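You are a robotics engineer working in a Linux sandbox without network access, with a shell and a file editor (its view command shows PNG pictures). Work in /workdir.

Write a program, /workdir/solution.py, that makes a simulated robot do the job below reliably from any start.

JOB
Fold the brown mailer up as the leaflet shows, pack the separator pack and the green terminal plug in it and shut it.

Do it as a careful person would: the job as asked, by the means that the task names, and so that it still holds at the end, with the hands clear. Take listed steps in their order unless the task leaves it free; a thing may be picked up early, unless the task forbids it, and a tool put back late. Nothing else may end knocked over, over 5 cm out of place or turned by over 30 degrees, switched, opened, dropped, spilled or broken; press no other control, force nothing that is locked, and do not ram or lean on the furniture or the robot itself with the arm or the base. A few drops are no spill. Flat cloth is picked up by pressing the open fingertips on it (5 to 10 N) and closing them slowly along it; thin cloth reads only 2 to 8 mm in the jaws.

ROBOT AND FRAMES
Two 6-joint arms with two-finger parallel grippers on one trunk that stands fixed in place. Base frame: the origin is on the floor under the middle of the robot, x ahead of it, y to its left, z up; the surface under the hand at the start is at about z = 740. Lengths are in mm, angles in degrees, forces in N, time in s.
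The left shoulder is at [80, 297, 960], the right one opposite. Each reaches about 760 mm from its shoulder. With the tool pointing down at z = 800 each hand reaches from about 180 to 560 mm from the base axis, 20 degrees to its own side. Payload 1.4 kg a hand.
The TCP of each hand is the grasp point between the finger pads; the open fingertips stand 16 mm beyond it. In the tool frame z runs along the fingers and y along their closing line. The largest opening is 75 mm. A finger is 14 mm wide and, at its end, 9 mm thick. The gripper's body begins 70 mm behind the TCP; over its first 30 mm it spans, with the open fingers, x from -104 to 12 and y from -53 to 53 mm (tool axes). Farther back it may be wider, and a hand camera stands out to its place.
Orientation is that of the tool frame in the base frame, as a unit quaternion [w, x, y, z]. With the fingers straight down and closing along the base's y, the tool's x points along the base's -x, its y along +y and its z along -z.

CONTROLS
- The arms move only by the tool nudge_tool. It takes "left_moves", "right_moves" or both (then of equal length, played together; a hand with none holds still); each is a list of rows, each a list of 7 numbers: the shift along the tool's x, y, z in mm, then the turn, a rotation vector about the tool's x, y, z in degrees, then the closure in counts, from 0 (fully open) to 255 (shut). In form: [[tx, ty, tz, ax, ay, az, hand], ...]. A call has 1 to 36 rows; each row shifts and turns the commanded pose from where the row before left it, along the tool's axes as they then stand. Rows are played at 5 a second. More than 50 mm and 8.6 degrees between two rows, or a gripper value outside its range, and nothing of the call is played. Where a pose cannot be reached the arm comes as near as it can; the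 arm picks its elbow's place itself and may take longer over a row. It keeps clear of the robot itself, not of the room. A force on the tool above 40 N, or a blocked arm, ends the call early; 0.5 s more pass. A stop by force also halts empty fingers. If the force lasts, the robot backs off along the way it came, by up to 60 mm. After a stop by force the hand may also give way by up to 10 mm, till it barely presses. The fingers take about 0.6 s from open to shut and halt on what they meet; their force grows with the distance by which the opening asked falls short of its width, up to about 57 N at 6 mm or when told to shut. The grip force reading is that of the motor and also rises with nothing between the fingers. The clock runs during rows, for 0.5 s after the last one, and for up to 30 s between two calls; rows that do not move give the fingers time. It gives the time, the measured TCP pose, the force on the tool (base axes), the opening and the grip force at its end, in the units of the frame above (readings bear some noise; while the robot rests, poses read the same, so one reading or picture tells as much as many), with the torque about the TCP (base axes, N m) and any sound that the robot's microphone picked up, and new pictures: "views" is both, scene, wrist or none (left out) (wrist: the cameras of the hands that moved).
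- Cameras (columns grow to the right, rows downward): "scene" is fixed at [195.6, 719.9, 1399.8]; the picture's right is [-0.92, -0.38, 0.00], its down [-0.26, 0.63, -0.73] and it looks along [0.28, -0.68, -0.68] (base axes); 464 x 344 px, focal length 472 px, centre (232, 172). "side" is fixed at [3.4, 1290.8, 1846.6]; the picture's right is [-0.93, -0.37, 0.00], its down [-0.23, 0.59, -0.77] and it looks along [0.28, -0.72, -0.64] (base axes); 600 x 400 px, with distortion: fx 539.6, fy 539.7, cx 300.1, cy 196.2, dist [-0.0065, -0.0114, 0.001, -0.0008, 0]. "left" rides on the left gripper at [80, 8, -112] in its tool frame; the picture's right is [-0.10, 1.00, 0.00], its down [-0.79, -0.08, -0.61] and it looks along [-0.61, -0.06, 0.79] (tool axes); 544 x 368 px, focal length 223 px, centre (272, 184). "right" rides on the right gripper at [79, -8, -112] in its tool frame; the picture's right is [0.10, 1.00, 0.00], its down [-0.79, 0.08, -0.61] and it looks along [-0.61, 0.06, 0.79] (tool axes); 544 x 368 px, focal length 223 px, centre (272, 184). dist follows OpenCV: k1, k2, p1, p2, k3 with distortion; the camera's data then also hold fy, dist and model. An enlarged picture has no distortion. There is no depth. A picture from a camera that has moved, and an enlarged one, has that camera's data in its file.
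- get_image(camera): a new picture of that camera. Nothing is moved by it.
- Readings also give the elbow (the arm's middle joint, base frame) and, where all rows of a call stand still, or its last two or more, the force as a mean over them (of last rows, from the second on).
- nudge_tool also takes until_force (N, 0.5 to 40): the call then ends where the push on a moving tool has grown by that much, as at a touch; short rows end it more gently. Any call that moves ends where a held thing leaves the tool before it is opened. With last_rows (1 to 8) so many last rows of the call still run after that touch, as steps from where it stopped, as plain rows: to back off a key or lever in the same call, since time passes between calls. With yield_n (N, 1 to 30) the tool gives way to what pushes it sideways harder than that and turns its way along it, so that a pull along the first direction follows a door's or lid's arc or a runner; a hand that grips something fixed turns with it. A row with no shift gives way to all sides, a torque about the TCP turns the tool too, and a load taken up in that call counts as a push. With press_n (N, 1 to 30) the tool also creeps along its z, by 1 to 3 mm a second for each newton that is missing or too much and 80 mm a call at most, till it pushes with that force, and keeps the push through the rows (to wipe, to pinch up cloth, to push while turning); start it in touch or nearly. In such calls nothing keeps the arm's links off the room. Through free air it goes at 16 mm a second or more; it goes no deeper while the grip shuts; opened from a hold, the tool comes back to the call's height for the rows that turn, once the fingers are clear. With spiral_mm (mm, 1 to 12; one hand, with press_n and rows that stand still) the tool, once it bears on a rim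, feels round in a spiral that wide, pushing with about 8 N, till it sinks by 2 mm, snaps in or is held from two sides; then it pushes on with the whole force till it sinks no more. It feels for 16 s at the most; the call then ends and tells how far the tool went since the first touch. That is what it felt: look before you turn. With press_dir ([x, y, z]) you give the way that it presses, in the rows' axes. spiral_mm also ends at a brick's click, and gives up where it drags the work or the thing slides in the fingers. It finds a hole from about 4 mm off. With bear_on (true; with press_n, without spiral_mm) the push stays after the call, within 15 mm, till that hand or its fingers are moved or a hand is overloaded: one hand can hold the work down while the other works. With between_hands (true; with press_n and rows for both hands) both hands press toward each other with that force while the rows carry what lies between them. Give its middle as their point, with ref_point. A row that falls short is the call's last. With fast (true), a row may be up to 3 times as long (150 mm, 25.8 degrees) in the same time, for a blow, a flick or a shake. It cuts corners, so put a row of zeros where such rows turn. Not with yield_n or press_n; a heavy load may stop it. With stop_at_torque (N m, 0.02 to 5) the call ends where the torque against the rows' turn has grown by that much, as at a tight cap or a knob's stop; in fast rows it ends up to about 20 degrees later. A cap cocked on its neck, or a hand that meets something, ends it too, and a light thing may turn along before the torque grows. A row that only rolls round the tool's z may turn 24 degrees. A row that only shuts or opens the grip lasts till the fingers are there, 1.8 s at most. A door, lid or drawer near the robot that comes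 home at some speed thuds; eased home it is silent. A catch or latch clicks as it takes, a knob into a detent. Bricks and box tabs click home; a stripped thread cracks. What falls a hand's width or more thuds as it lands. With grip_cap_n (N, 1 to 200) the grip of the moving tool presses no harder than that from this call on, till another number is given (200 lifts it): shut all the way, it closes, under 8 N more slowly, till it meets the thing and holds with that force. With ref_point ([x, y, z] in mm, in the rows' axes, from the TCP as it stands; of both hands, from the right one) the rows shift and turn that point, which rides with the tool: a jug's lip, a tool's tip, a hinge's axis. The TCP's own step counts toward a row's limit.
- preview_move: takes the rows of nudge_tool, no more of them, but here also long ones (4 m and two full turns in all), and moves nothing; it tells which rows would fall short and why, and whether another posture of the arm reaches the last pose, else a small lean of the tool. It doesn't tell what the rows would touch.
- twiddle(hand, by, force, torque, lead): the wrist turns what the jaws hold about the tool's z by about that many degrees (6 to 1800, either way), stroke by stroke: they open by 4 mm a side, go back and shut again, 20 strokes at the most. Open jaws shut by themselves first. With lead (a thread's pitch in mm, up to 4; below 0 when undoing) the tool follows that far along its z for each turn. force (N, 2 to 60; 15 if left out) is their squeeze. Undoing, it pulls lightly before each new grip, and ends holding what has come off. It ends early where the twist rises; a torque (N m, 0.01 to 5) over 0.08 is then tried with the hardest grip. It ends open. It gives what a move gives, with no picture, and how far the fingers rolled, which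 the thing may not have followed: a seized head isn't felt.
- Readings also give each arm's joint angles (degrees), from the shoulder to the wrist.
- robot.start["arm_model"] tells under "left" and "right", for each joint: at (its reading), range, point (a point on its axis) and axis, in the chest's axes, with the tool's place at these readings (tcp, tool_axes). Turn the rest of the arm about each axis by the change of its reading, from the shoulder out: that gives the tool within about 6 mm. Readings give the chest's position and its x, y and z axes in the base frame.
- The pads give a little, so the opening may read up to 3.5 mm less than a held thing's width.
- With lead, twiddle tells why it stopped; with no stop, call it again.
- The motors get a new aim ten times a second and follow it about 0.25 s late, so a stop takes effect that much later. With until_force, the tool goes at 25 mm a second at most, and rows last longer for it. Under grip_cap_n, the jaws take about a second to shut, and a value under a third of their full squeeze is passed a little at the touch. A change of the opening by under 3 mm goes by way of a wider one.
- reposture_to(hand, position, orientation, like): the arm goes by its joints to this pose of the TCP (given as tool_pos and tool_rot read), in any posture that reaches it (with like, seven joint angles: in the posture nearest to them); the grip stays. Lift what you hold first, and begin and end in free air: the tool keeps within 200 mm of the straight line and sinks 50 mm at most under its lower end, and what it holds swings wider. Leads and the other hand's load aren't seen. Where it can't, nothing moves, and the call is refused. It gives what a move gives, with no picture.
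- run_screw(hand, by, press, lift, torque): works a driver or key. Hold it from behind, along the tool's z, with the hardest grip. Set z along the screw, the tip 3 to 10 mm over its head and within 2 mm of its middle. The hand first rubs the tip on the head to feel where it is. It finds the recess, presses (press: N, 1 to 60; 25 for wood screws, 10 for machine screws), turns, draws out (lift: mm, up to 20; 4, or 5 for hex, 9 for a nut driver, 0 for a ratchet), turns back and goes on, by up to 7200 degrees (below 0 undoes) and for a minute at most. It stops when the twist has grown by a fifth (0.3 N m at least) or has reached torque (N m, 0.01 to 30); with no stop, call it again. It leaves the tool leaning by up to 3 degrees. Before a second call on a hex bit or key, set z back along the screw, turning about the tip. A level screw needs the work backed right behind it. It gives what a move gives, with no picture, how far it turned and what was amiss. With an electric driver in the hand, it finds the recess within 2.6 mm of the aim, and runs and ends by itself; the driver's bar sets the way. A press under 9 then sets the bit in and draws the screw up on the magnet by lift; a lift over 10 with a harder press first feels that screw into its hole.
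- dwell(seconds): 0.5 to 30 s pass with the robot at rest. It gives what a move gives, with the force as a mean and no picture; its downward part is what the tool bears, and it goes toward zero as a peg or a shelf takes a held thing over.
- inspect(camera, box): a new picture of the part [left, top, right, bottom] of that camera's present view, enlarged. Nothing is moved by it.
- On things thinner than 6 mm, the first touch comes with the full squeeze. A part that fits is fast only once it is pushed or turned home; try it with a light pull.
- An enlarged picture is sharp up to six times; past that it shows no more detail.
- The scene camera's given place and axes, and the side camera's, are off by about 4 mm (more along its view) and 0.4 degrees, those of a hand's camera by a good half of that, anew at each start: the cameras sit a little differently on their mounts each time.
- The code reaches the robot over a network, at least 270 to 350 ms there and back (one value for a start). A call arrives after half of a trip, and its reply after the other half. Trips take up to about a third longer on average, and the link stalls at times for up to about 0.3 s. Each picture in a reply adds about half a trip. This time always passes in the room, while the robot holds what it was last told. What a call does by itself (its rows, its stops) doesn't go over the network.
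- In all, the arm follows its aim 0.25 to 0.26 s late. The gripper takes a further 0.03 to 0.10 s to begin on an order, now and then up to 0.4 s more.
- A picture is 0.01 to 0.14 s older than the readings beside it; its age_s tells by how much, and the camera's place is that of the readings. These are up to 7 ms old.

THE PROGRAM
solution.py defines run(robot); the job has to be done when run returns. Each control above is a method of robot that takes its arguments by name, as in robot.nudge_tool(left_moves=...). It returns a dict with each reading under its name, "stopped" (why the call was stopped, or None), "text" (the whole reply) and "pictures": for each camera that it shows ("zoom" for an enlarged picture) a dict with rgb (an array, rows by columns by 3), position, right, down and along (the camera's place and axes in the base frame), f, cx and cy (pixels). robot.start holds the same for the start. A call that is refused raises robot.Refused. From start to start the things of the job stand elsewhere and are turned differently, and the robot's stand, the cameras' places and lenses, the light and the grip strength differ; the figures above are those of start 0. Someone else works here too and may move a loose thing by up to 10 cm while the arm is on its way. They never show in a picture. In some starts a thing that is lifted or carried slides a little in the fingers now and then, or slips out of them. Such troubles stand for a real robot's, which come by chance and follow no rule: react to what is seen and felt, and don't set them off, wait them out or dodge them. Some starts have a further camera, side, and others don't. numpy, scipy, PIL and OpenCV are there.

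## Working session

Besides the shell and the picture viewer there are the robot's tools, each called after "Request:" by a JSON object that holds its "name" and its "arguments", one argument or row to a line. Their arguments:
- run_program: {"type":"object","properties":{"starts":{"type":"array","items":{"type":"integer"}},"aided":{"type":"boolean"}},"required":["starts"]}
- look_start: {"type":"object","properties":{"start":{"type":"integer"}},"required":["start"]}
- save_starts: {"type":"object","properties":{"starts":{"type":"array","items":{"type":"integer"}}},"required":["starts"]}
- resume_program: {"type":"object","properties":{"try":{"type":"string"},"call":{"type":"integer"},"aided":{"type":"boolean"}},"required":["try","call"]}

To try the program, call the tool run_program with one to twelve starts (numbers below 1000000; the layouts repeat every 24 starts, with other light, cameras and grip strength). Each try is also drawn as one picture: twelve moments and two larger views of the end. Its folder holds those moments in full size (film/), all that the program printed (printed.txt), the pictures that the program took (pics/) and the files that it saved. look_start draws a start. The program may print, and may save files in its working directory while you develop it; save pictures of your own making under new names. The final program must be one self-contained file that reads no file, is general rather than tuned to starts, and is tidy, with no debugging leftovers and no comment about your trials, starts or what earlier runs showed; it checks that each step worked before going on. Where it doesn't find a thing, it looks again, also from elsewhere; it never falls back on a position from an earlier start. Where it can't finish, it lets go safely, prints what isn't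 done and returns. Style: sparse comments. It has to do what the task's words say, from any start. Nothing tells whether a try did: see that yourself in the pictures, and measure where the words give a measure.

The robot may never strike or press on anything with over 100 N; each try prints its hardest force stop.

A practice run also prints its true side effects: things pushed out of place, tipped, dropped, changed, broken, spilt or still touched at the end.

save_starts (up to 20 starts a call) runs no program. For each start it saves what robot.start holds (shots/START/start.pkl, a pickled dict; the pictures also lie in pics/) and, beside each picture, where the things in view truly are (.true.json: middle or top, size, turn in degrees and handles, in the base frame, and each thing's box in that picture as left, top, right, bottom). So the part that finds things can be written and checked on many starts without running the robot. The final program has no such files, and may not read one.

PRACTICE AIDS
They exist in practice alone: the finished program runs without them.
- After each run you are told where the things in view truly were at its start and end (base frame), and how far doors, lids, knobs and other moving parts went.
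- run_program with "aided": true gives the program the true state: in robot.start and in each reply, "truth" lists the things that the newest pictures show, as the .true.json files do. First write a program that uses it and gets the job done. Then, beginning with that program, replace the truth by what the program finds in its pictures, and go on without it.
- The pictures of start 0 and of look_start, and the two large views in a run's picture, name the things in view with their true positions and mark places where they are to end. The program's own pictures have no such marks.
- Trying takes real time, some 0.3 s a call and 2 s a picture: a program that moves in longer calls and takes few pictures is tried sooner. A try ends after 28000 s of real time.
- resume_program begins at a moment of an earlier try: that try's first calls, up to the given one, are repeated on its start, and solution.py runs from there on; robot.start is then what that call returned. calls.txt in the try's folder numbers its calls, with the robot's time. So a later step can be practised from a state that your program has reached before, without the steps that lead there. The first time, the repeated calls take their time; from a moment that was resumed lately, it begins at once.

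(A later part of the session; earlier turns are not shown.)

Request:
{"name": "resume_program", "arguments": {
  "try": "042_start22",
  "call": 88,
  "aided": true
}}

```text
start 22: the program ran to its end; ended at 563 s after 339 calls; force stops 2, the hardest at 40 N; side effects: none; picture: runs/049_start22/film.png
truly, at the start (base frame, mm): brown mailer middle [365.0, -53.0, 741.0], turned -98.0 degrees; separator pack middle [488.0, 231.0, 749.0], turned 111.0 degrees; brown mailer inside top [369.0, -54.0, 742.0], turned -98.0 degrees; green terminal plug middle [605.0, -225.0, 749.0], turned -74.0 degrees; brown mailer left front ear middle [298.0, 64.0, 741.0], turned to -0.0 degrees (shut 90.0, open 0.0); brown mailer left wall top middle [385.0, 94.0, 741.0], turned to 0.0 degrees (shut 90.0, open 0.0); brown mailer left outer wall middle [381.0, 62.0, 741.0], turned to -0.0 degrees (shut 90.0, open 0.0); brown mailer left inner wall middle [389.0, 125.0, 741.0], turned to 0.0 degrees (shut 90.0, open 0.0); brown mailer front wall middle [283.0, -42.0, 741.0], turned to 0.0 degrees (shut 90.0, open 0.0); brown mailer left back ear middle [461.0, 42.0, 741.0], turned to 0.0 degrees (shut 90.0, open 0.0); brown mailer back wall middle [448.0, -64.0, 741.0], turned to -0.0 degrees (shut 90.0, open 0.0); brown mailer left lid wing middle [544.0, 23.0, 741.0], turned to 0.0 degrees (shut 90.0, open 0.0); brown mailer right front ear middle [269.0, -148.0, 741.0], turned to -0.0 degrees (shut 90.0, open 0.0); brown mailer right outer wall middle [349.0, -168.0, 741.0], turned to -0.0 degrees (shut 90.0, open 0.0); brown mailer lid middle [529.0, -76.0, 741.0], turned to -0.0 degrees (shut 90.0, open 0.0); brown mailer right inner wall middle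 [340.0, -231.0, 741.0], turned to 0.0 degrees (shut 90.0, open 0.0)
truly, at the end (base frame, mm): brown mailer middle [372.0, 111.0, 741.0], turned -93.0 degrees; separator pack middle [493.0, 249.0, 749.0], turned 121.0 degrees; brown mailer inside top [376.0, 111.0, 742.0], turned -93.0 degrees; green terminal plug middle [605.0, -225.0, 749.0], turned -74.0 degrees; brown mailer left outer wall middle [377.0, 227.0, 741.0], turned to 0.3 degrees (shut 90.0, open 0.0); brown mailer left wall top middle [378.0, 260.0, 741.0], turned to 0.4 degrees (shut 90.0, open 0.0); brown mailer left inner wall middle [380.0, 289.0, 752.0], turned to 21.4 degrees (shut 90.0, open 0.0); brown mailer right inner wall middle [363.0, -66.0, 753.0], turned to 22.7 degrees (shut 90.0, open 0.0); brown mailer left back ear middle [458.0, 213.0, 748.0], turned to 16.5 degrees (shut 90.0, open 0.0); brown mailer left front ear middle [295.0, 222.0, 745.0], turned to 0.8 degrees (shut 90.0, open 0.0); brown mailer front wall middle [289.0, 115.0, 745.0], turned to 7.4 degrees (shut 90.0, open 0.0); brown mailer back wall middle [455.0, 108.0, 741.0], turned to -0.0 degrees (shut 90.0, open 0.0); brown mailer right wall top middle [365.0, -37.0, 741.0], turned to 1.0 degrees (shut 90.0, open 0.0); brown mailer right outer wall middle [366.0, -4.0, 741.0], turned to 0.2 degrees (shut 90.0, open 0.0); brown mailer left lid wing middle [543.0, 204.0, 741.0], turned to 0.7 degrees (shut 90.0, open 0.0); brown mailer right back ear middle [449.0, 7.0, 756.0], turned to 41.2 degrees (shut 90.0, open 0.0)
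truly, parts that move: brown mailer left front ear turns from 90 (shut) to 0 (open) degrees: -0 at the start, -0 to 2.8 on the way, 0.8 at the end; brown mailer left wall top turns from 90 (shut) to 0 (open) degrees: 0 at the start, 0 to 8.1 on the way, 0.4 at the end; brown mailer left outer wall turns from 90 (shut) to 0 (open) degrees: -0 at the start, -0.2 to 2.9 on the way, 0.3 at the end; brown mailer left inner wall turns from 90 (shut) to 0 (open) degrees: 0 at the start, -0.4 to 50.8 on the way, 21.4 at the end; brown mailer front wall turns from 90 (shut) to 0 (open) degrees: 0 at the start, 0 to 8.9 on the way, 7.4 at the end; brown mailer left back ear turns from 90 (shut) to 0 (open) degrees: 0 at the start, 0 to 41.7 on the way, 16.5 at the end; brown mailer back wall turns from 90 (shut) to 0 (open) degrees: -0 at the start, -1.6 to 0.1 on the way, -0 at the end; brown mailer left lid wing turns from 90 (shut) to 0 (open) degrees: 0 at the start, 0 to 1.1 on the way, 0.7 at the end
8  2.1] -0.7 | fw=3 | ([354, 0, 741], -88, 0) lbe=16 liw=22 rbe=54 riw=21
   66.0 ([354, 0, 741], -88, 0) lbe=16 liw=22 rbe=54 riw=21 w 74.9 30.3
L18 r 177 0.94 err[-2.9  2.1] -0.9 | fw=2 | ([354, 0, 741], -88, 0) lbe=16 liw=22 rbe=54 riw=21
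   stopped in row 3 (right hand): the force on the tool passed its limit at 40 N (the readings are from after the stop); the commanded pose is now the measured one ([354, 0, 741], -88, 0) lbe=16 liw=22 rbe=54 riw=21 w 74.9 68.3
L19 r 166 0.95 err[-3.1  1.8] -0.9 | fw=3 | ([355, 0, 741], -88, 0) lbe=16 liw=22 riw=21
   62.5 ([354, 0, 741], -88, 0) lbe=16 liw=22 rbe=54 riw=21 w 74.7 26.0
L20 r 175 0.97 err[-2.9  1.9] -1.2 | fw=2 | ([354, 0, 741], -88, 0) lbe=16 liw=22 rbe=54 riw=21
   63.6 ([353, 1, 741], -89, 0) lbe=16 liw=22 rbe=54 riw=21 w 74.7 12.3
L21 r 172 0.92 err[-1.9  1.3] -0.7 | fw=2 | ([353, 1, 741], -89, 0) lbe=16 liw=22 rbe=54 riw=21
   stopped in row 4 (right hand): the force on the tool passed its limit at 40 N (the readings are from after the stop); the commanded pose is now the measured one ([353, 1, 741], -89, 0) lbe=16 liw=22 rbe=54 riw=21 w 74.8 62.9
L22 r 165 0.96 err[-2.8  1.7] -0.6 | fw=3 | ([354, 1, 741], -89, 0) lbe=16 liw=22 riw=21
   63.3 ([354, 2, 741], -89, 0) lbe=16 liw=22 rbe=54 riw=21 w 74.8 43.9
L23 r 156 0.96 err[-2.2  1.6] -0.9 | fw=3 | ([354, 2, 741], -89, 0) lbe=16 liw=22 rbe=54 riw=21
   63.9 ([355, 3, 741], -90, 0) fw=9 lbe=16 liw=22 rbe=54 riw=21 w 74.8 36.9
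L24 r 146 0.91 err[-2.5  1.7] -0.8 | fw=11 | ([355, 3, 741], -90, 0) fw=9 lbe=16 liw=22 rbe=54 riw=21
MARK pried call 381 t 453.9
   over ([379, 19, 741], -89, 0) fw=7 lbe=16 rbe=54 riw=21 w 74.8 74.9
L25 r 204 0.99 err[0.9 2. ] -0.4 | fw=7 | ([379, 19, 741], -89, 0) fw=7 lbe=16 liw=21 riw=21
MARK front call 397 t 506.7
   over ([379, 19, 741], -89, 0) fw=7 lbe=16 liw=21 w 74.8 0.0
L26 r 249 0.97 err[0.4 1.3] -0.2 | rfe=-1 fw=7 | ([379, 19, 741], -89, 0) fw=7 lbe=16 liw=21 riw=21
MARK fear call 404 t 522.2
L27 r 127 0.85 err[-0.9  2.8] 0.3 | rbe=39 | ([379, 76, 741], -87, 0) fw=7 lbe=16 rbe=41 riw=21
L28 r 114 0.73 err[0.5 2.3] 0.1 | riw=21 | ([372, 111, 741], -93, 0) fw=7 lbe=16 rbe=41 riw=23
TROUBLE right hand would fall short: row 11 (row 11: the arm would meet the other arm; short by 7.0 mm and 1.0 degrees; no clear posture reaches the last pose from here; it does with the tool turned by [0.0, 14.0, 4.0] degrees about the base axes) ['ears:16', 'hold:117'] call 427 ([372, 111, 741], -93, 0) fw=7 lbe=16 liw=21 rbe=41 riw=23
```

```bash
cd /workdir; ls; wc -l src/*.py steps.py dev.py solution.py; cat solution.py; cat steps.py
```

```text
__pycache__
cal22.pkl
cal22_left.pkl
cal22_right.pkl
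dev.py
hand.py
lib.py
pics
runs
shots
solution.py
src
start0
steps.py
tools
view
  315 src/a_base.py
   46 src/b_box.py
  267 src/c_vision.py
   69 src/c_wpush.py
   40 src/d_skills.py
  209 src/e_job.py
   22 steps.py
  115 dev.py
    5 solution.py
 1088 total
exec(open('/workdir/dev.py').read())
def run(robot):
    J=devjob(robot); J.restore('042_start22','slid')
    Dev.enough=lambda s,name,k: s.angles[name]>8 and k>=(5 if name=='front wall' else 3)
    guard(J,flat,front,ears,walls,roll)
def start(J):
    n=J.survey(); J.M=Map(J.box,J.robot.start); print(n,J.box.origin-J.M.T.origin); J.slide(FLAT_SPOT); J.mark('slid')
def flat(J):
    J.aside(*HANDS)
    for h in ('left','right'):
        J.hold(OTHER[h],125,0,30)
        J.pry(h,h+' inner wall',5,270,15); J.pry(h,h+' back ear',80,270,22)
        if h=='left': J.rise('right'); J.aside(*HANDS)
    J.pry('right','front wall',45,90,25); J.rise('left'); J.aside(*HANDS)
    J.mark('pried')
def front(J):
    J.hold('left',46,62,33); J.raise_front('right'); J.mark('front')
    J.turn_front_ear('right'); J.mark('fear')
def ears(J):
    for h in ('right','left'):
        if h=='left': J.hold('right',46,14,15)
        J.crease(h,h+' back ear',84,182); J.crease(h,h+' inner wall',0,85); J.rise(OTHER[h]); J.aside(*HANDS)
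    J.mark('ears')
def walls(J):
    J.raise_back(); J.mark('back')
def roll(J):
    J.roll_side('right'); J.mark('roll')
```

```bash
cd /workdir; cat src/a_base.py src/b_box.py
```

```text
"""Folds a roll-end mailer, packs two things in it and shuts it."""
from collections import namedtuple

import cv2
import numpy as np
from scipy.ndimage import map_coordinates
from scipy.spatial.transform import Rotation

TABLE = 740.0
HANDS = ("left", "right")
SIDE = {"left": -1, "right": 1}
OTHER = {"left": "right", "right": "left"}
OPEN, SHUT = 0, 255
UP = np.array([0.0, 0.0, 1.0])
DOWN = np.diag([-1.0, 1.0, -1.0])


class Trouble(Exception):
    pass


class Stopped(Trouble):
    pass


def sin(a):
    return np.sin(np.radians(a))


def cos(a):
    return np.cos(np.radians(a))


def wrap(a):
    return (a + 180) % 360 - 180


def azimuth(d):
    return np.degrees(np.arctan2(d[1], d[0]))


def rot(vector):
    return cv2.Rodrigues(np.radians(np.array(vector, float)))[0]


def unrot(R):
    return np.degrees(cv2.Rodrigues(np.array(R, float))[0][:, 0])


def rx(a):
    return rot([a, 0, 0])


def ry(a):
    return rot([0, a, 0])


def rz(a):
    return rot([0, 0, a])


def gap(width):
    return float(np.clip(255 * (1 - width / 75), 0, 255))


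class Frame:
    """An origin and axes in the base frame; mirrored axes turn a right hand's moves into a left hand's."""

    def __init__(self, origin, R):
        self.origin, self.R = np.array(origin, float), R

    def __call__(self, x, y, z):
        return self.origin + self.R @ [x, y, z]

    def local(self, p):
        return (p - self.origin) @ self.R

    def sub(self, x, y, turn=0, z=0):
        return Frame(self(x, y, z), self.R @ rz(turn))

    def side(self, hand):
        return Frame(self.origin, self.R @ np.diag([SIDE[hand], 1.0, 1.0]))

    def tool(self, camera, lean=0, toward=None, first=np.eye(3)):
        """Fingers down, the camera at an azimuth, the hand leaning toward an azimuth (the camera's if none)."""
        toward = camera if toward is None else toward
        R = self.R @ first @ rz(toward) @ ry(lean) @ rz(camera - toward + 180) @ DOWN
        return R * [1, np.sign(np.linalg.det(R)), 1]


WORLD = Frame([0, 0, TABLE], np.eye(3))

# ---------------------------------------------------------------- arms

JOINT_SIGN = {"left": np.array([-1.0, 1, 1, 1, 1, 1]), "right": np.array([1.0, 1, 1, 1, -1, -1])}
JOINT_ZERO = np.array([0.0, 0, 90, 90, 90, 0])
JOINT_LOW = np.array([-148.0, -88, 2, -88, 2, -118])
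JOINT_HIGH = np.array([173.0, 118, 175, 88, 178, 118])
JOINT_AXIS = np.array([[0.0, 0, 1], [0, 1, 0], [0, 1, 0], [0, 1, 0], [1, 0, 0], [0, 0, 1]])
JOINT_POINT = np.array([[0.0, 0, 0], [20, 0, 960], [20, 0, 1224], [265, 0, 1284], [265, 0, 1210], [265, 0, 1210]])
JOINT_STIFFNESS = np.array([80.0, 80, 80, 10, 10, 10])
JOINT_FRICTION = np.array([0.32, 1.1, 0.55, 0.6, 0.7, 0.47])
JOINT_MIDDLE = np.array([20.0, 30, 100, 35, 90, 0])
TIP_AT_ZERO = np.array([221.0, 0, 1027.7])
FOOT = {"left": np.array([60.0, 300, 0]), "right": np.array([60.0, -300, 0])}
TIP = np.array([0.0, 0, 16])


def forward(hand, q):
    """The fingertips' pose, and each joint's point and axis."""
    R, t, points, axes = np.eye(3), FOOT[hand], [], []
    for axis, point, sign, a in zip(JOINT_AXIS, JOINT_POINT, JOINT_SIGN[hand], q - JOINT_ZERO):
        points.append(R @ point + t)
        axes.append(R @ axis * sign)
        Q = rot(axis * a * sign)
        t = t + R @ (point - Q @ point)
        R = R @ Q
    return R @ TIP_AT_ZERO + t, R @ DOWN, np.array(points), np.array(axes)


def inverse(hand, p, R):
    """The joint angles for a pose of the fingertips, and their least margin in degrees."""
    G = R @ DOWN
    wrist = p - FOOT[hand] + G @ (JOINT_POINT[4] - TIP_AT_ZERO)
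    a1 = azimuth(wrist)
    M = rz(-a1) @ G
    pitch, a5, a6 = np.degrees([np.arctan2(M[0, 2], M[2, 2]), -np.arcsin(np.clip(M[1, 2], -1, 1)),
                                np.arctan2(M[1, 0], M[1, 1])])
    r = np.hypot(*wrist[:2]) + 74 * sin(pitch) - 20
    z = wrist[2] + 74 * cos(pitch) - 960
    upper, fore = 264, np.hypot(245, 60)
    c = (r * r + z * z - upper ** 2 - fore ** 2) / (2 * upper * fore)
    bend = np.degrees(np.arccos(np.clip(c, -1, 1)))
    a2 = azimuth([z, r]) - azimuth([upper + fore * cos(bend), fore * sin(bend)])
    a3 = bend - azimuth([60, 245])
    q = np.array([a1, a2, a3, pitch - a2 - a3, a5, a6]) * JOINT_SIGN[hand] + JOINT_ZERO
    return q, min((q - JOINT_LOW).min(), (JOINT_HIGH - q).min(), bend - 12 - 100 * max(c - 1, 0))


def torques(points, axes, at, force):
    return np.einsum("ij,ij->i", axes, np.cross(at - points, force)) / 1000


def weight_torques(hand, q):
    p, R, points, axes = forward(hand, q)
    links = [((points[1] + points[2]) / 2, 1.3, 2), ((points[2] + points[3]) / 2, 1.0, 3),
             ((points[3] + points[4]) / 2, 0.45, 4), (points[4] + R @ [0, 0, 20], 0.4, 5),
             (p + R @ [-35, 0, -111], 0.7, 6)]
    return sum(torques(points, axes, c, -9.81 * m * UP) * (np.arange(6) < n) for c, m, n in links)


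def error_terms(hand, q):
    """What a joint's reading is off by is a sum of these: an offset, a flex and a gain."""
    return np.array([np.ones(6), weight_torques(hand, q), np.radians(q - JOINT_MIDDLE)])


Aim = namedtuple("Aim", "p R grip force at", defaults=(None, None, None, (0, 0, 0), (0, 0, 0)))


class Arm:
    """Turns true fingertip poses into commands that allow for the joints' errors, friction and softness."""

    def __init__(self, name, reading):
        self.name, self.drift = name, np.zeros(6)
        self.errors, self.camera_error = np.zeros((3, 6)), np.zeros(6)
        self.read(reading)
        self.aim = Aim(grip=gap(self.width))
        self.resync()

    def read(self, reading):
        w, x, y, z = reading[self.name + "_tool_rot"]
        R = Rotation.from_quat([x, y, z, w]).as_matrix()
        self.measured = np.array(reading[self.name + "_tool_pos"]) + R @ TIP, R
        self.q = inverse(self.name, *self.measured)[0]
        self.width = reading[self.name + "_grip_width"]
        self.force = np.array(reading[self.name + "_force"])

    def resync(self):
        self.command, self.q_aim = self.measured, self.q
        self.aim = Aim(*self.pose(), self.aim.grip)

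    def error(self, q):
        return (self.errors * error_terms(self.name, q)).sum(0)

    def pose(self):
        return forward(self.name, self.q + self.error(self.q))[:2]

    def recalibrate(self, errors, camera_error):
        self.errors, self.camera_error = errors, camera_error
        p, R = forward(self.name, self.q_aim + self.error(self.q_aim))[:2]
        self.aim = self.aim._replace(p=p, R=R)

    def solve(self, aim):
        true, margin = inverse(self.name, aim.p, aim.R)
        q = true - self.error(true - self.error(true))
        return true, q, min(margin, (q - JOINT_LOW).min() - 2, (JOINT_HIGH - q).min() - 2)

    def steps(self, aims, step, turn, swing):
        last, out = self.aim, []
        for aim in aims:
            aim = Aim(*(old if new is None else new for old, new in zip(last, aim)))
            w, push = unrot(last.R.T @ aim.R), np.subtract(aim.force, last.force)
            n = max(np.linalg.norm(aim.p - last.p) / step, np.linalg.norm(w) / turn, np.linalg.norm(push) / 4, 1)
            if swing:
                start, end = (inverse(self.name, a.p, a.R)[0] for a in (last, aim))
                n = max(n, np.abs(end - start).max() / turn)
            n = int(np.ceil(n - 1e-6))
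            for t in np.arange(1, n + 1) / n:
                p, R = last.p + (aim.p - last.p) * t, last.R @ rot(w * t)
                if swing and t < 1:
                    p, R = forward(self.name, start + (end - start) * t)[:2]
                out.append(Aim(p, R, aim.grip, last.force + push * t, aim.at))
            last = aim
        return out

    def commands(self, steps):
        q_last, drift, out = self.q_aim, self.drift, []
        for aim in steps:
            true, q, margin = self.solve(aim)
            if margin < 0:
                raise Trouble(f"the {self.name} hand cannot reach {aim.p.round()}")
            drift, q_last = np.clip(drift + (q - q_last) / 0.25, -1, 1), q
            free = max(0, 1 - np.linalg.norm(aim.force) / 6)
            give = np.degrees(torques(*forward(self.name, true)[2:], aim.p + aim.at, aim.force) / JOINT_STIFFNESS)
            out.append(np.clip(q + free * drift * JOINT_FRICTION + give, JOINT_LOW + 1.5, JOINT_HIGH - 1.5))
        return out, q_last, drift

    def rows(self, joints, grips):
        (p, R), out = self.command, []
        for q, grip in zip(joints, grips):
            P, Q = forward(self.name, q)[:2]
            shift = R.T @ (P - Q @ TIP - p + R @ TIP)
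            out.append([*map(float, shift), *map(float, unrot(R.T @ Q)), int(round(grip))])
            p, R = P, Q
        return out, (p, R)


class Arms:
    def __init__(self, robot):
        self.robot, self.reply, self.heard = robot, robot.start, ""
        self.arm = {h: Arm(h, robot.start) for h in HANDS}

    def __getitem__(self, hand):
        return self.arm[hand]

    def take(self, reply):
        self.reply = reply
        self.heard += " ".join(line for line in reply["text"].lower().splitlines() if "sound" in line or "heard" in line)
        for arm in self.arm.values():
            arm.read(reply)

    def play(self, joints, grips, check=True, **options):
        """Plays joint commands, halving any step that is too long for one row."""
        for _ in range(4):
            rows = {h: self[h].rows(joints[h], grips[h])[0] for h in joints}
            sizes = np.array([[np.linalg.norm(np.divide(r[:6], [48, 48, 48, 8.2, 8.2, 8.2])) for r in v] for v in rows.values()])
            for i in np.flatnonzero(sizes.max(0) > 1)[::-1]:
                for h in joints:
                    before = joints[h][i - 1] if i else inverse(h, *self[h].command)[0]
                    joints[h].insert(i, (before + joints[h][i]) / 2)
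                    grips[h].insert(i, grips[h][i])
            if sizes.max() <= 1:
                break
        for i in range(0, sizes.shape[1], 36):
            parts = {h: self[h].rows(joints[h][i:i + 36], grips[h][i:i + 36]) for h in joints}
            moves = {h + "_moves": part[0] for h, part in parts.items()}
            text = self.robot.preview_move(**moves)["text"] if check else ""
            if "fall short" in text:
                if i:
                    self.hold_still(joints)
                raise Trouble(text)
            self.take(self.robot.nudge_tool(**moves, **options))
            for h, part in parts.items():
                self[h].command = part[1]
                self[h].aim = self[h].aim._replace(grip=part[0][-1][6])
            if self.reply["stopped"]:
                for h in joints:
                    self[h].resync()
                raise Stopped(self.reply["stopped"])

    def hold_still(self, hands):
        for h in hands:
            command = self[h].command
            self[h].resync()
            self[h].command = command

    def move(self, paths, step=25, turn=6, wait=0, swing=False, **options):
        steps = {h: self[h].steps(aims, step, turn, swing) for h, aims in paths.items()}
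        count = max(map(len, steps.values())) + wait
        steps = {h: s + s[-1:] * (count - len(s)) for h, s in steps.items()}
        plans = {h: self[h].commands(s) for h, s in steps.items()}
        self.play({h: plan[0] for h, plan in plans.items()}, {h: [a.grip for a in s] for h, s in steps.items()}, **options)
        for h, plan in plans.items():
            self[h].aim, self[h].q_aim, self[h].drift = steps[h][-1], *plan[1:]

    def go(self, hand, *aims, **options):
        self.move({hand: aims}, **options)

    def settle(self, *hands, tolerance=1.5, tries=3):
        """Nudges joints that friction has left short of their aim."""
        for _ in range(tries):
            joints = {}
            for arm in map(self.arm.get, hands):
                if np.linalg.norm(arm.pose()[0] - arm.aim.p) > tolerance:
                    lead, short = inverse(arm.name, *arm.command)[0] - arm.q, arm.q_aim - arm.q
                    off, way = np.abs(short) > 0.17, np.sign(short)
                    extra = np.clip(way * lead - np.abs(short) + 0.2, JOINT_FRICTION, 2 * JOINT_FRICTION)
                    joints[arm.name] = [np.where(off, arm.q_aim + way * extra, arm.q + lead / 2)]
                    arm.drift = np.where(off, way, arm.drift)
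            if not joints:
                break
            self.play(joints, {h: [self[h].aim.grip] for h in joints}, check=False)

    def dwell(self, seconds):
        self.take(self.robot.dwell(seconds=seconds))

# ---------------------------------------------------------------- the mailer

# In the mailer's frame x runs to its right and y toward the lid.
CARD = 1.5
HALF_WIDTH, HALF_DEPTH, HEIGHT = 85.6, 53.4, 60.0
Panel = namedtuple("Panel", "parent hinge heading outline")


def both_halves(half):
    return half + [(-x, y) for x, y in half[::-1]]


def make_panels():
    ear = [(83.4, 55.3), (129, 55.3), (132.7, 59), (132.7, 96), (108, 109.7), (83.4, 111.3)]
    panels = {
        "base": Panel(None, (0, 0), 0, both_halves([(85.6, -53.4), (85.6, 53.4)])),
        "front wall": Panel("base", (0, -53.4), 270, both_halves([(4, -102.7), (9, -106.7), (11, -113), (83.4, -113), (83.4, -53.4)])),
        "back wall": Panel("base", (0, 53.4), 90, both_halves([(83.4, 53.4), (83.4, 113.5)])),
        "lid": Panel("back wall", (0, 113.5), 90, both_halves([(77.8, 113.5), (77.8, 218)])),
        "tuck flap": Panel("lid", (0, 218), 90, both_halves([(73.5, 218), (73.5, 249), (71.5, 258.5), (66.5, 266), (59, 270.5), (51, 272)])),
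    }
    for hand, s in SIDE.items():
        for name, parent, x, outline in (
                ("front ear", "front wall", 83.4, [(x, -y) for x, y in ear[::-1]]),
                ("back ear", "back wall", 83.4, ear),
                ("outer wall", "base", 85.6, [(85.6, -54), (145.9, -54), (145.9, 54), (85.6, 54)]),
                ("wall top", hand + " outer wall", 145.9, [(145.9, -51.3), (150.6, -51.3), (150.6, 51.3), (145.9, 51.3)]),
                ("inner wall", hand + " wall top", 150.6, [(150.6, -51.3), (208.8, -48.8), (208.8, 48.8), (150.6, 51.3)]),
                ("lid wing", "lid", 77.8, [(77.8, 115), (84, 115), (95, 120), (103, 126), (112, 135), (121, 146), (129.4, 159),
                                           (129.4, 194.5), (77.8, 212.5)])):
            panels[f"{hand} {name}"] = Panel(parent, (s * x, 0), 90 - 90 * s, [(s * x, y) for x, y in outline[::s]])
    return panels


PANELS = make_panels()


def unfold(frame, angles):
    """For each panel, the frame that takes its flat outline to where it stands."""
    frames = {None: frame.sub(0, 0, z=CARD / 2)}
    for name, panel in PANELS.items():
        parent, pivot = frames[panel.parent], np.array([*panel.hinge, 0])
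        Q = rot(np.array([sin(panel.heading), -cos(panel.heading), 0]) * angles.get(name, 0))
        frames[name] = Frame(parent(*(pivot - Q @ pivot)), parent.R @ Q)
    return frames
```

```bash
cd /workdir; cat src/d_skills.py src/e_job.py
```

```text
# ---------------------------------------------------------------- folding moves

def hinge_of(box, hand, name, along=0):
    """A frame on a flat flap's hinge, its x toward the free edge, and the flap's length."""
    panel = PANELS[name]
    x, y = np.abs(panel.hinge[0]), panel.hinge[1]
    frame = box.side(hand).sub(x, along) if x else box.side(hand).sub(along, y, panel.heading)
    return frame, np.abs(np.subtract(panel.outline, panel.hinge) @ [cos(panel.heading), sin(panel.heading)]).max()


def astride(hinge, length, camera, lean, width=75, rocked=-1.5, z=1, grip=OPEN, press=0, share=0.1):
    """An open hand over a flat flap: the far finger pins the card behind the hinge, the near one is at the edge."""
    tilt = ry(-rocked)
    p = hinge(length + 2.5 - 75, 0, z) + hinge.R @ tilt @ [width / 2, 0, 5.5 * sin(lean)]
    return Aim(p, hinge.tool(camera, lean, first=tilt), grip, -press * UP, (share - 0.5) * width * hinge.R @ tilt[:, 0])


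def round_hinge(length, angle, preload=6, depth=12):
    """Where a fingertip pushes a flap to an angle: below its edge at first, then on its outer face."""
    t = np.clip((angle - 80) / 50, 0, 1)
    edge = np.array([length * cos(angle) - preload, 0, max(length * sin(angle) - depth, 6)])
    face = np.array([(length - depth - 1) * cos(angle) + 4 * sin(angle), 0, (length - depth - 1) * sin(angle) + 4])
    return edge * (1 - t) + face * t


def between(start, end, step=9):
    return np.linspace(start, end, int(abs(end - start) / step) + 2)


def sweep(hinge, length, start, end, preload=6, width=0):
    return [Aim(hinge(*round_hinge(length, a, preload) - [width / 2, 0, 0])) for a in between(start, end)]


def on_back_ear(box, hand, wall, lean, spot, out=0, ear=90):
    """A hand that leans toward the robot, its tips at a spot of the back ear: up the wall and out from it."""
    side = box.side(hand)
    Q = rx(wall) @ ry(90 - ear) @ rx(lean - wall)
    p = side(83.4, HALF_DEPTH, CARD / 2) + side.R @ (rx(wall) @ ry(90 - ear) @ [0, *spot] + Q @ [0, 0, out])
    return Aim(p, side.tool(270, first=Q))

# ---------------------------------------------------------------- the job

SURVEY = ((190, 0, 130, 270, 10, None), (140, 60, 80, 270, 30, None), (140, -10, 70, 270, 25, 0), (125, 20, 70, 240, 0, None),
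          (130, 0, 70, 305, 0, None), (155, 30, 140, 0, 0, None), (130, -60, 80, 0, 25, None), (155, 60, 90, 22, 10, 0),
          (200, 110, 120, 315, 30, None))
FLAT_SPOT = WORLD.sub(344, 0, -90)
WORK_SPOT = WORLD.sub(385, 0, -90)
NONE = np.zeros(3)


class Job:
    def __init__(self, robot):
        self.robot, self.arms = robot, Arms(robot)
        self.box, self.angles = None, {}

    def views(self, *hands):
        return [View(self.robot.get_image(camera=h)["pictures"][h], self.arms[h]) for h in hands]

    def look(self, *hands, scan={}, free=()):
        """Updates the mailer's pose; hinges in scan are sought over a range of angles, free ones near their last."""
        views = self.views(*hands)
        box, angles, *_ = track(views, self.box, self.angles, unsure=list(scan), reaches=(14, 8, 5))
        for name, (low, high) in scan.items():
            angles[name] = max(between(low, high, 2.5), key=lambda a: evidence(views, Shape(box, {**angles, name: a}), name))
        self.box, self.angles, count, share = track(views, box, angles, [*scan, *free])
        return count, share

    def survey(self):
        pictures = self.robot.start["pictures"]
        views = [View(pictures["scene"])] + [View(pictures[h], self.arms[h]) for h in HANDS]
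        stand = WORLD.sub(350, np.clip(find_blank(views)[0].origin[1], -60, 80), -90)
        views = []
        for x, y, z, *attitude in SURVEY:
            self.arms.move({h: [Aim(stand.side(h)(x, y, z), stand.side(h).tool(*attitude), OPEN)] for h in HANDS},
                           step=35, turn=7, swing=True, wait=2)
            views += self.views(*HANDS)
        self.box, seen = calibrate(self.arms, views, find_blank(views)[0])
        return seen

    def aside(self, *hands, out=200):
        sides = {h: FLAT_SPOT.side(h) for h in hands}
        self.arms.move({h: [Aim(s(out, 10, 125), s.tool(310, 20), force=NONE)] for h, s in sides.items()}, step=35, swing=True)

    def find_flat(self, *hands):
        views = self.views(*hands)
        box, _, count, share = track(views, self.box, self.angles, reaches=(30, 20, 12, 6, 4, 3), spread=40)
        if count < 60 or share < 0.7:
            self.aside(*HANDS)
            views = self.views(*HANDS)
            box, _, count, share = track(views, find_blank(views)[0], self.angles, reaches=(14, 8, 5, 3))
        self.box = box
        return count, share

    def slide(self, goal):
        arms, used = self.arms, None
        for _ in range(20):
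            off = goal.local(self.box.origin)
            if abs(off[0]) < 14 and abs(off[1]) < 7 and abs(azimuth(self.box.R[:, 0] @ goal.R)) < 4:
                return
            shove, hand = plan_shove(self.box, goal)
            if hand != used:
                self.aside(OTHER[hand], out=320)
            used, start = hand, shove.place + 11 * shove.out

            def at(place, z, force=NONE):
                p = self.box(place.real, place.imag, z)
                return Aim(p, reaching(hand, p), SHUT, force)
            arms.go(hand, at(start, 70), step=35, swing=True, wait=2)
            before = self.box
            self.find_flat(hand)
            if np.linalg.norm(self.box.origin - before.origin) > 20 or arms[hand].aim.p[2] > TABLE + 80:
                continue
            arms.go(hand, at(start, 8), wait=1)
            arms.settle(hand, tries=1)
            path = shove.shifts + shove.turns * shove.place
            arms.go(hand, at(start, -1, -1.5 * UP), *[at(p, -1, -1.5 * UP) for p in path], step=10, wait=2)
            lag = path[-1] - complex(*self.box.local(arms[hand].pose()[0])[:2])
            if 3 < abs(lag) < 45:
                arms.go(hand, at(path[-1] + 0.9 * lag, -1, -1.5 * UP), step=8, wait=2)
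            self.note(hand[0], np.round(shove.place), np.round(path[-1]), self.box.local(arms[hand].pose()[0]), arms[hand].force @ self.box.R)
            back = complex(*self.box.local(arms[hand].pose()[0])[:2]) + 4 * shove.out * shove.turns[-1]
            arms.go(hand, at(back, 8), at(back, 110), wait=2)
            self.box = self.box.sub(shove.shifts[-1].real, shove.shifts[-1].imag, np.degrees(np.angle(shove.turns[-1])))
            self.find_flat(hand)
        raise Trouble("the blank could not be slid into place")

    def pry(self, hand, name, along, camera, lean):
        """Pinches a flat flap's edge and rocks the hand until the crease keeps the edge off the table."""
        arms = self.arms
        for attempt in range(14):
            def over(*args, **options):
                return astride(*hinge_of(self.box, hand, name, along + (0, 5, -5)[attempt % 3]), camera, lean, *args, **options)
            arms.go(hand, over(z=40), swing=not attempt, wait=2, grip_cap_n=200)
            self.look(hand, scan={name: (0, 40)})
            if self.enough(name, attempt):
                return
            rocked, share = -1.5, (0.5, 0.4, 0.6)[attempt % 3]
            try:
                arms.go(hand, over(z=15), over(z=9), over(z=5), step=15, wait=1)
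                arms.settle(hand, tries=1)
                arms.go(hand, over(press=20, share=share), wait=1)
                arms.go(hand, over(70, grip=SHUT, press=20, share=share), wait=4, grip_cap_n=13)
                width = arms[hand].width
                if width > hinge_of(self.box, hand, name)[1]:
                    rocked = 30
                    arms.go(hand, *[over(width - 0.07 * a, a, grip=SHUT, press=18) for a in between(0, rocked, 6)])
                self.note(width)
            except Stopped as e:
                self.note(e)
                rocked = min(rocked, 15)
            arms.go(hand, *[over(75, rocked, press=6)] * 2, over(75, rocked, z=25), grip_cap_n=200)
        raise Trouble(f"the {name} could not be lifted")

    def hold(self, hand, out, along, lean):
        side = self.box.side(hand)
        self.arms.go(hand, Aim(side(out, along, 90), side.tool(0, lean), OPEN), swing=True)
        self.arms.go(hand, *[Aim(side(out, along, z)) for z in (18, 11, 6)], Aim(side(out, along, 3), force=-15 * UP), wait=1)

    def rise(self, hand, height=70):
        self.arms.go(hand, Aim(self.arms[hand].aim.p + 5 * UP, force=NONE), Aim(self.arms[hand].aim.p + height * UP))

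    def crease(self, hand, name, along, angle):
        """Bends a pried side flap with one fingertip."""
        arms, (hinge, length) = self.arms, hinge_of(self.box, hand, name, along)
        arms.go(hand, Aim(hinge(length + 14, 0, 70), hinge.tool(270, 30, 0), SHUT), Aim(hinge(length + 14, 0, 16)), Aim(hinge(length + 14, 0, 6)), wait=1)
        arms.go(hand, *sweep(hinge, length, 10, 10), step=8, wait=1)
        arms.go(hand, *sweep(hinge, length, 10, angle), wait=4)
        back = sweep(hinge, length, angle - 4, 0.55 * angle, 0)
        arms.go(hand, *back, Aim(back[-1].p + 35 * hinge.R[:, 0]), Aim(hinge(length, 10, 100), hinge.tool(270, 15, 0), OPEN), wait=1)
        self.look(hand, scan={name: (0, 120)})

    def raise_front(self, hand):
        arms, (hinge, length) = self.arms, hinge_of(self.box, hand, "front wall", 62)
        arms.go(hand, Aim(hinge(length - 29, 0, 80), hinge.tool(90, 30), OPEN), swing=True)
        arms.go(hand, Aim(hinge(length - 29, 0, 18)), Aim(hinge(length - 29, 0, 7)), wait=1)
        arms.go(hand, *sweep(hinge, length, 10, 10, 8, 75), step=8, wait=1)
        arms.go(hand, *sweep(hinge, length, 10, 150, 8, 75), wait=1)
        self.note("over")
        arms.dwell(30)
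        arms.go(hand, *sweep(hinge, length, 140, 95, 0, 75), Aim(hinge(-10, 0, length - 12)), Aim(hinge(-10, 40, 100)), wait=1)
        self.look(hand, scan={"front wall": (0, 110)})

    def turn_front_ear(self, hand):
        arms, side = self.arms, self.box.side(hand)
        corner = side.sub(83.4, -HALF_DEPTH - 35 * cos(self.angles["front wall"]))

        def behind(a, z=32, off=6):
            return Aim(corner(39 * cos(a) + off * sin(a), 39 * sin(a) - off * cos(a), z))
        arms.go(hand, behind(0, 90, 18)._replace(R=side.tool(0, 33), grip=SHUT), behind(0, off=18), wait=1)
        arms.go(hand, *map(behind, between(0, 165)), wait=8)
        self.note("over")
        arms.go(hand, *map(behind, between(160, 60)), behind(45, off=12), Aim(side(130, -40, 110), grip=OPEN), wait=1)
        self.look(hand, scan={hand + " front ear": (0, 120)}, free=["front wall"])

    def grip_back_ear(self, hand, lean, spot):
        def on(out):
            return on_back_ear(self.box, hand, self.angles.get("back wall", 0), lean, spot, out, min(self.angles[hand + " back ear"], 90))
        self.arms.go(hand, on(85)._replace(grip=gap(36)), swing=True, wait=2)
        self.look(hand, free=[hand + " back ear", "back wall"])
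        self.arms.go(hand, on(25), on(0), step=15, wait=1)
        self.arms.settle(hand)
        self.arms.go(hand, Aim(grip=SHUT), wait=3)

    def raise_back(self):
        arms, high, low = self.arms, (22, 26), (1, 38)
        self.grip_back_ear("right", 0, high)
        arms.go("right", *[on_back_ear(self.box, "right", a, a * 0.8, high)._replace(force=-2 * UP) for a in between(0, 58, 6)], wait=1)
        self.angles["back wall"] = 52
        self.look("left", scan={"back wall": (30, 65)})
        self.grip_back_ear("left", 0, low)
        wall = self.angles["back wall"]
        arms.move({"left": [on_back_ear(WORK_SPOT, "left", wall, 0, low)], "right": [on_back_ear(WORK_SPOT, "right", wall, 46, high)._replace(force=NONE)]},
                  step=8, turn=1.5, wait=1)
        self.box = WORK_SPOT
        self.note("both")
        arms.go("right", Aim(grip=gap(30), force=NONE), on_back_ear(self.box, "right", wall, 46, high, 60))
        self.aside("right")
        arms.go("left", *[on_back_ear(self.box, "left", a, a - wall, low)._replace(force=-2 * UP) for a in between(wall, 86, 5)],
                on_back_ear(self.box, "left", 90, 38, low, ear=84)._replace(force=-16 * UP), wait=1)
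        self.angles.update({"back wall": 90, "left back ear": 84})
        self.look("right", free=["back wall", "lid", "right back ear"])

    def roll_side(self, hand):
        arms, side = self.arms, self.box.side(hand)

        def finger(x, z, width, tilt):
            return Aim(side(x, -6, z) + side.R @ ry(tilt)[:, 0] * width / 2, side.tool(270, 33, first=ry(tilt)), gap(width))

        def pushing(outer, inner, width, tilt, depth=12):
            x, _, z = round_hinge(58.2, outer + inner, 6, depth)
            return finger(HALF_WIDTH + 65 * cos(outer) + x, max(65 * sin(outer) + z - 6 * (outer + inner < 15), 7), width, tilt)
        arms.go(hand, finger(215, 80, 0, 35), swing=True)
        arms.go(hand, finger(215, 14, 0, 35), wait=1)
        for a in ((0, 40, 0, 35, 20), (10, 40, 0, 35, 20), (22, 40, 0, 35, 20), (35, 40, 0, 30, 20), (50, 40, 0, 25, 20), (65, 42, 10, 25, 20), (80, 45, 35, 25, 20),
                  (90, 50, 54, 25, 18), (90, 65, 54, 25, 16), (90, 90, 52, 22, 14)):
            arms.go(hand, pushing(*a), step=12)
            self.note(a)
        for a in ((44, 46, 44, 14), (50, 34, 37, 7), (59, 25, 28, 2), (70, 21, 16, 0)):
            arms.go(hand, finger(*a), step=8, wait=1)
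            self.note(a)
        arms.go(hand, finger(83.5, 20, 0, 0), step=6, wait=3, grip_cap_n=20)
        self.note("shut")

    def enough(self, name, attempt):
        return self.angles[name] > 8

    def note(self, *a):
        pass
```

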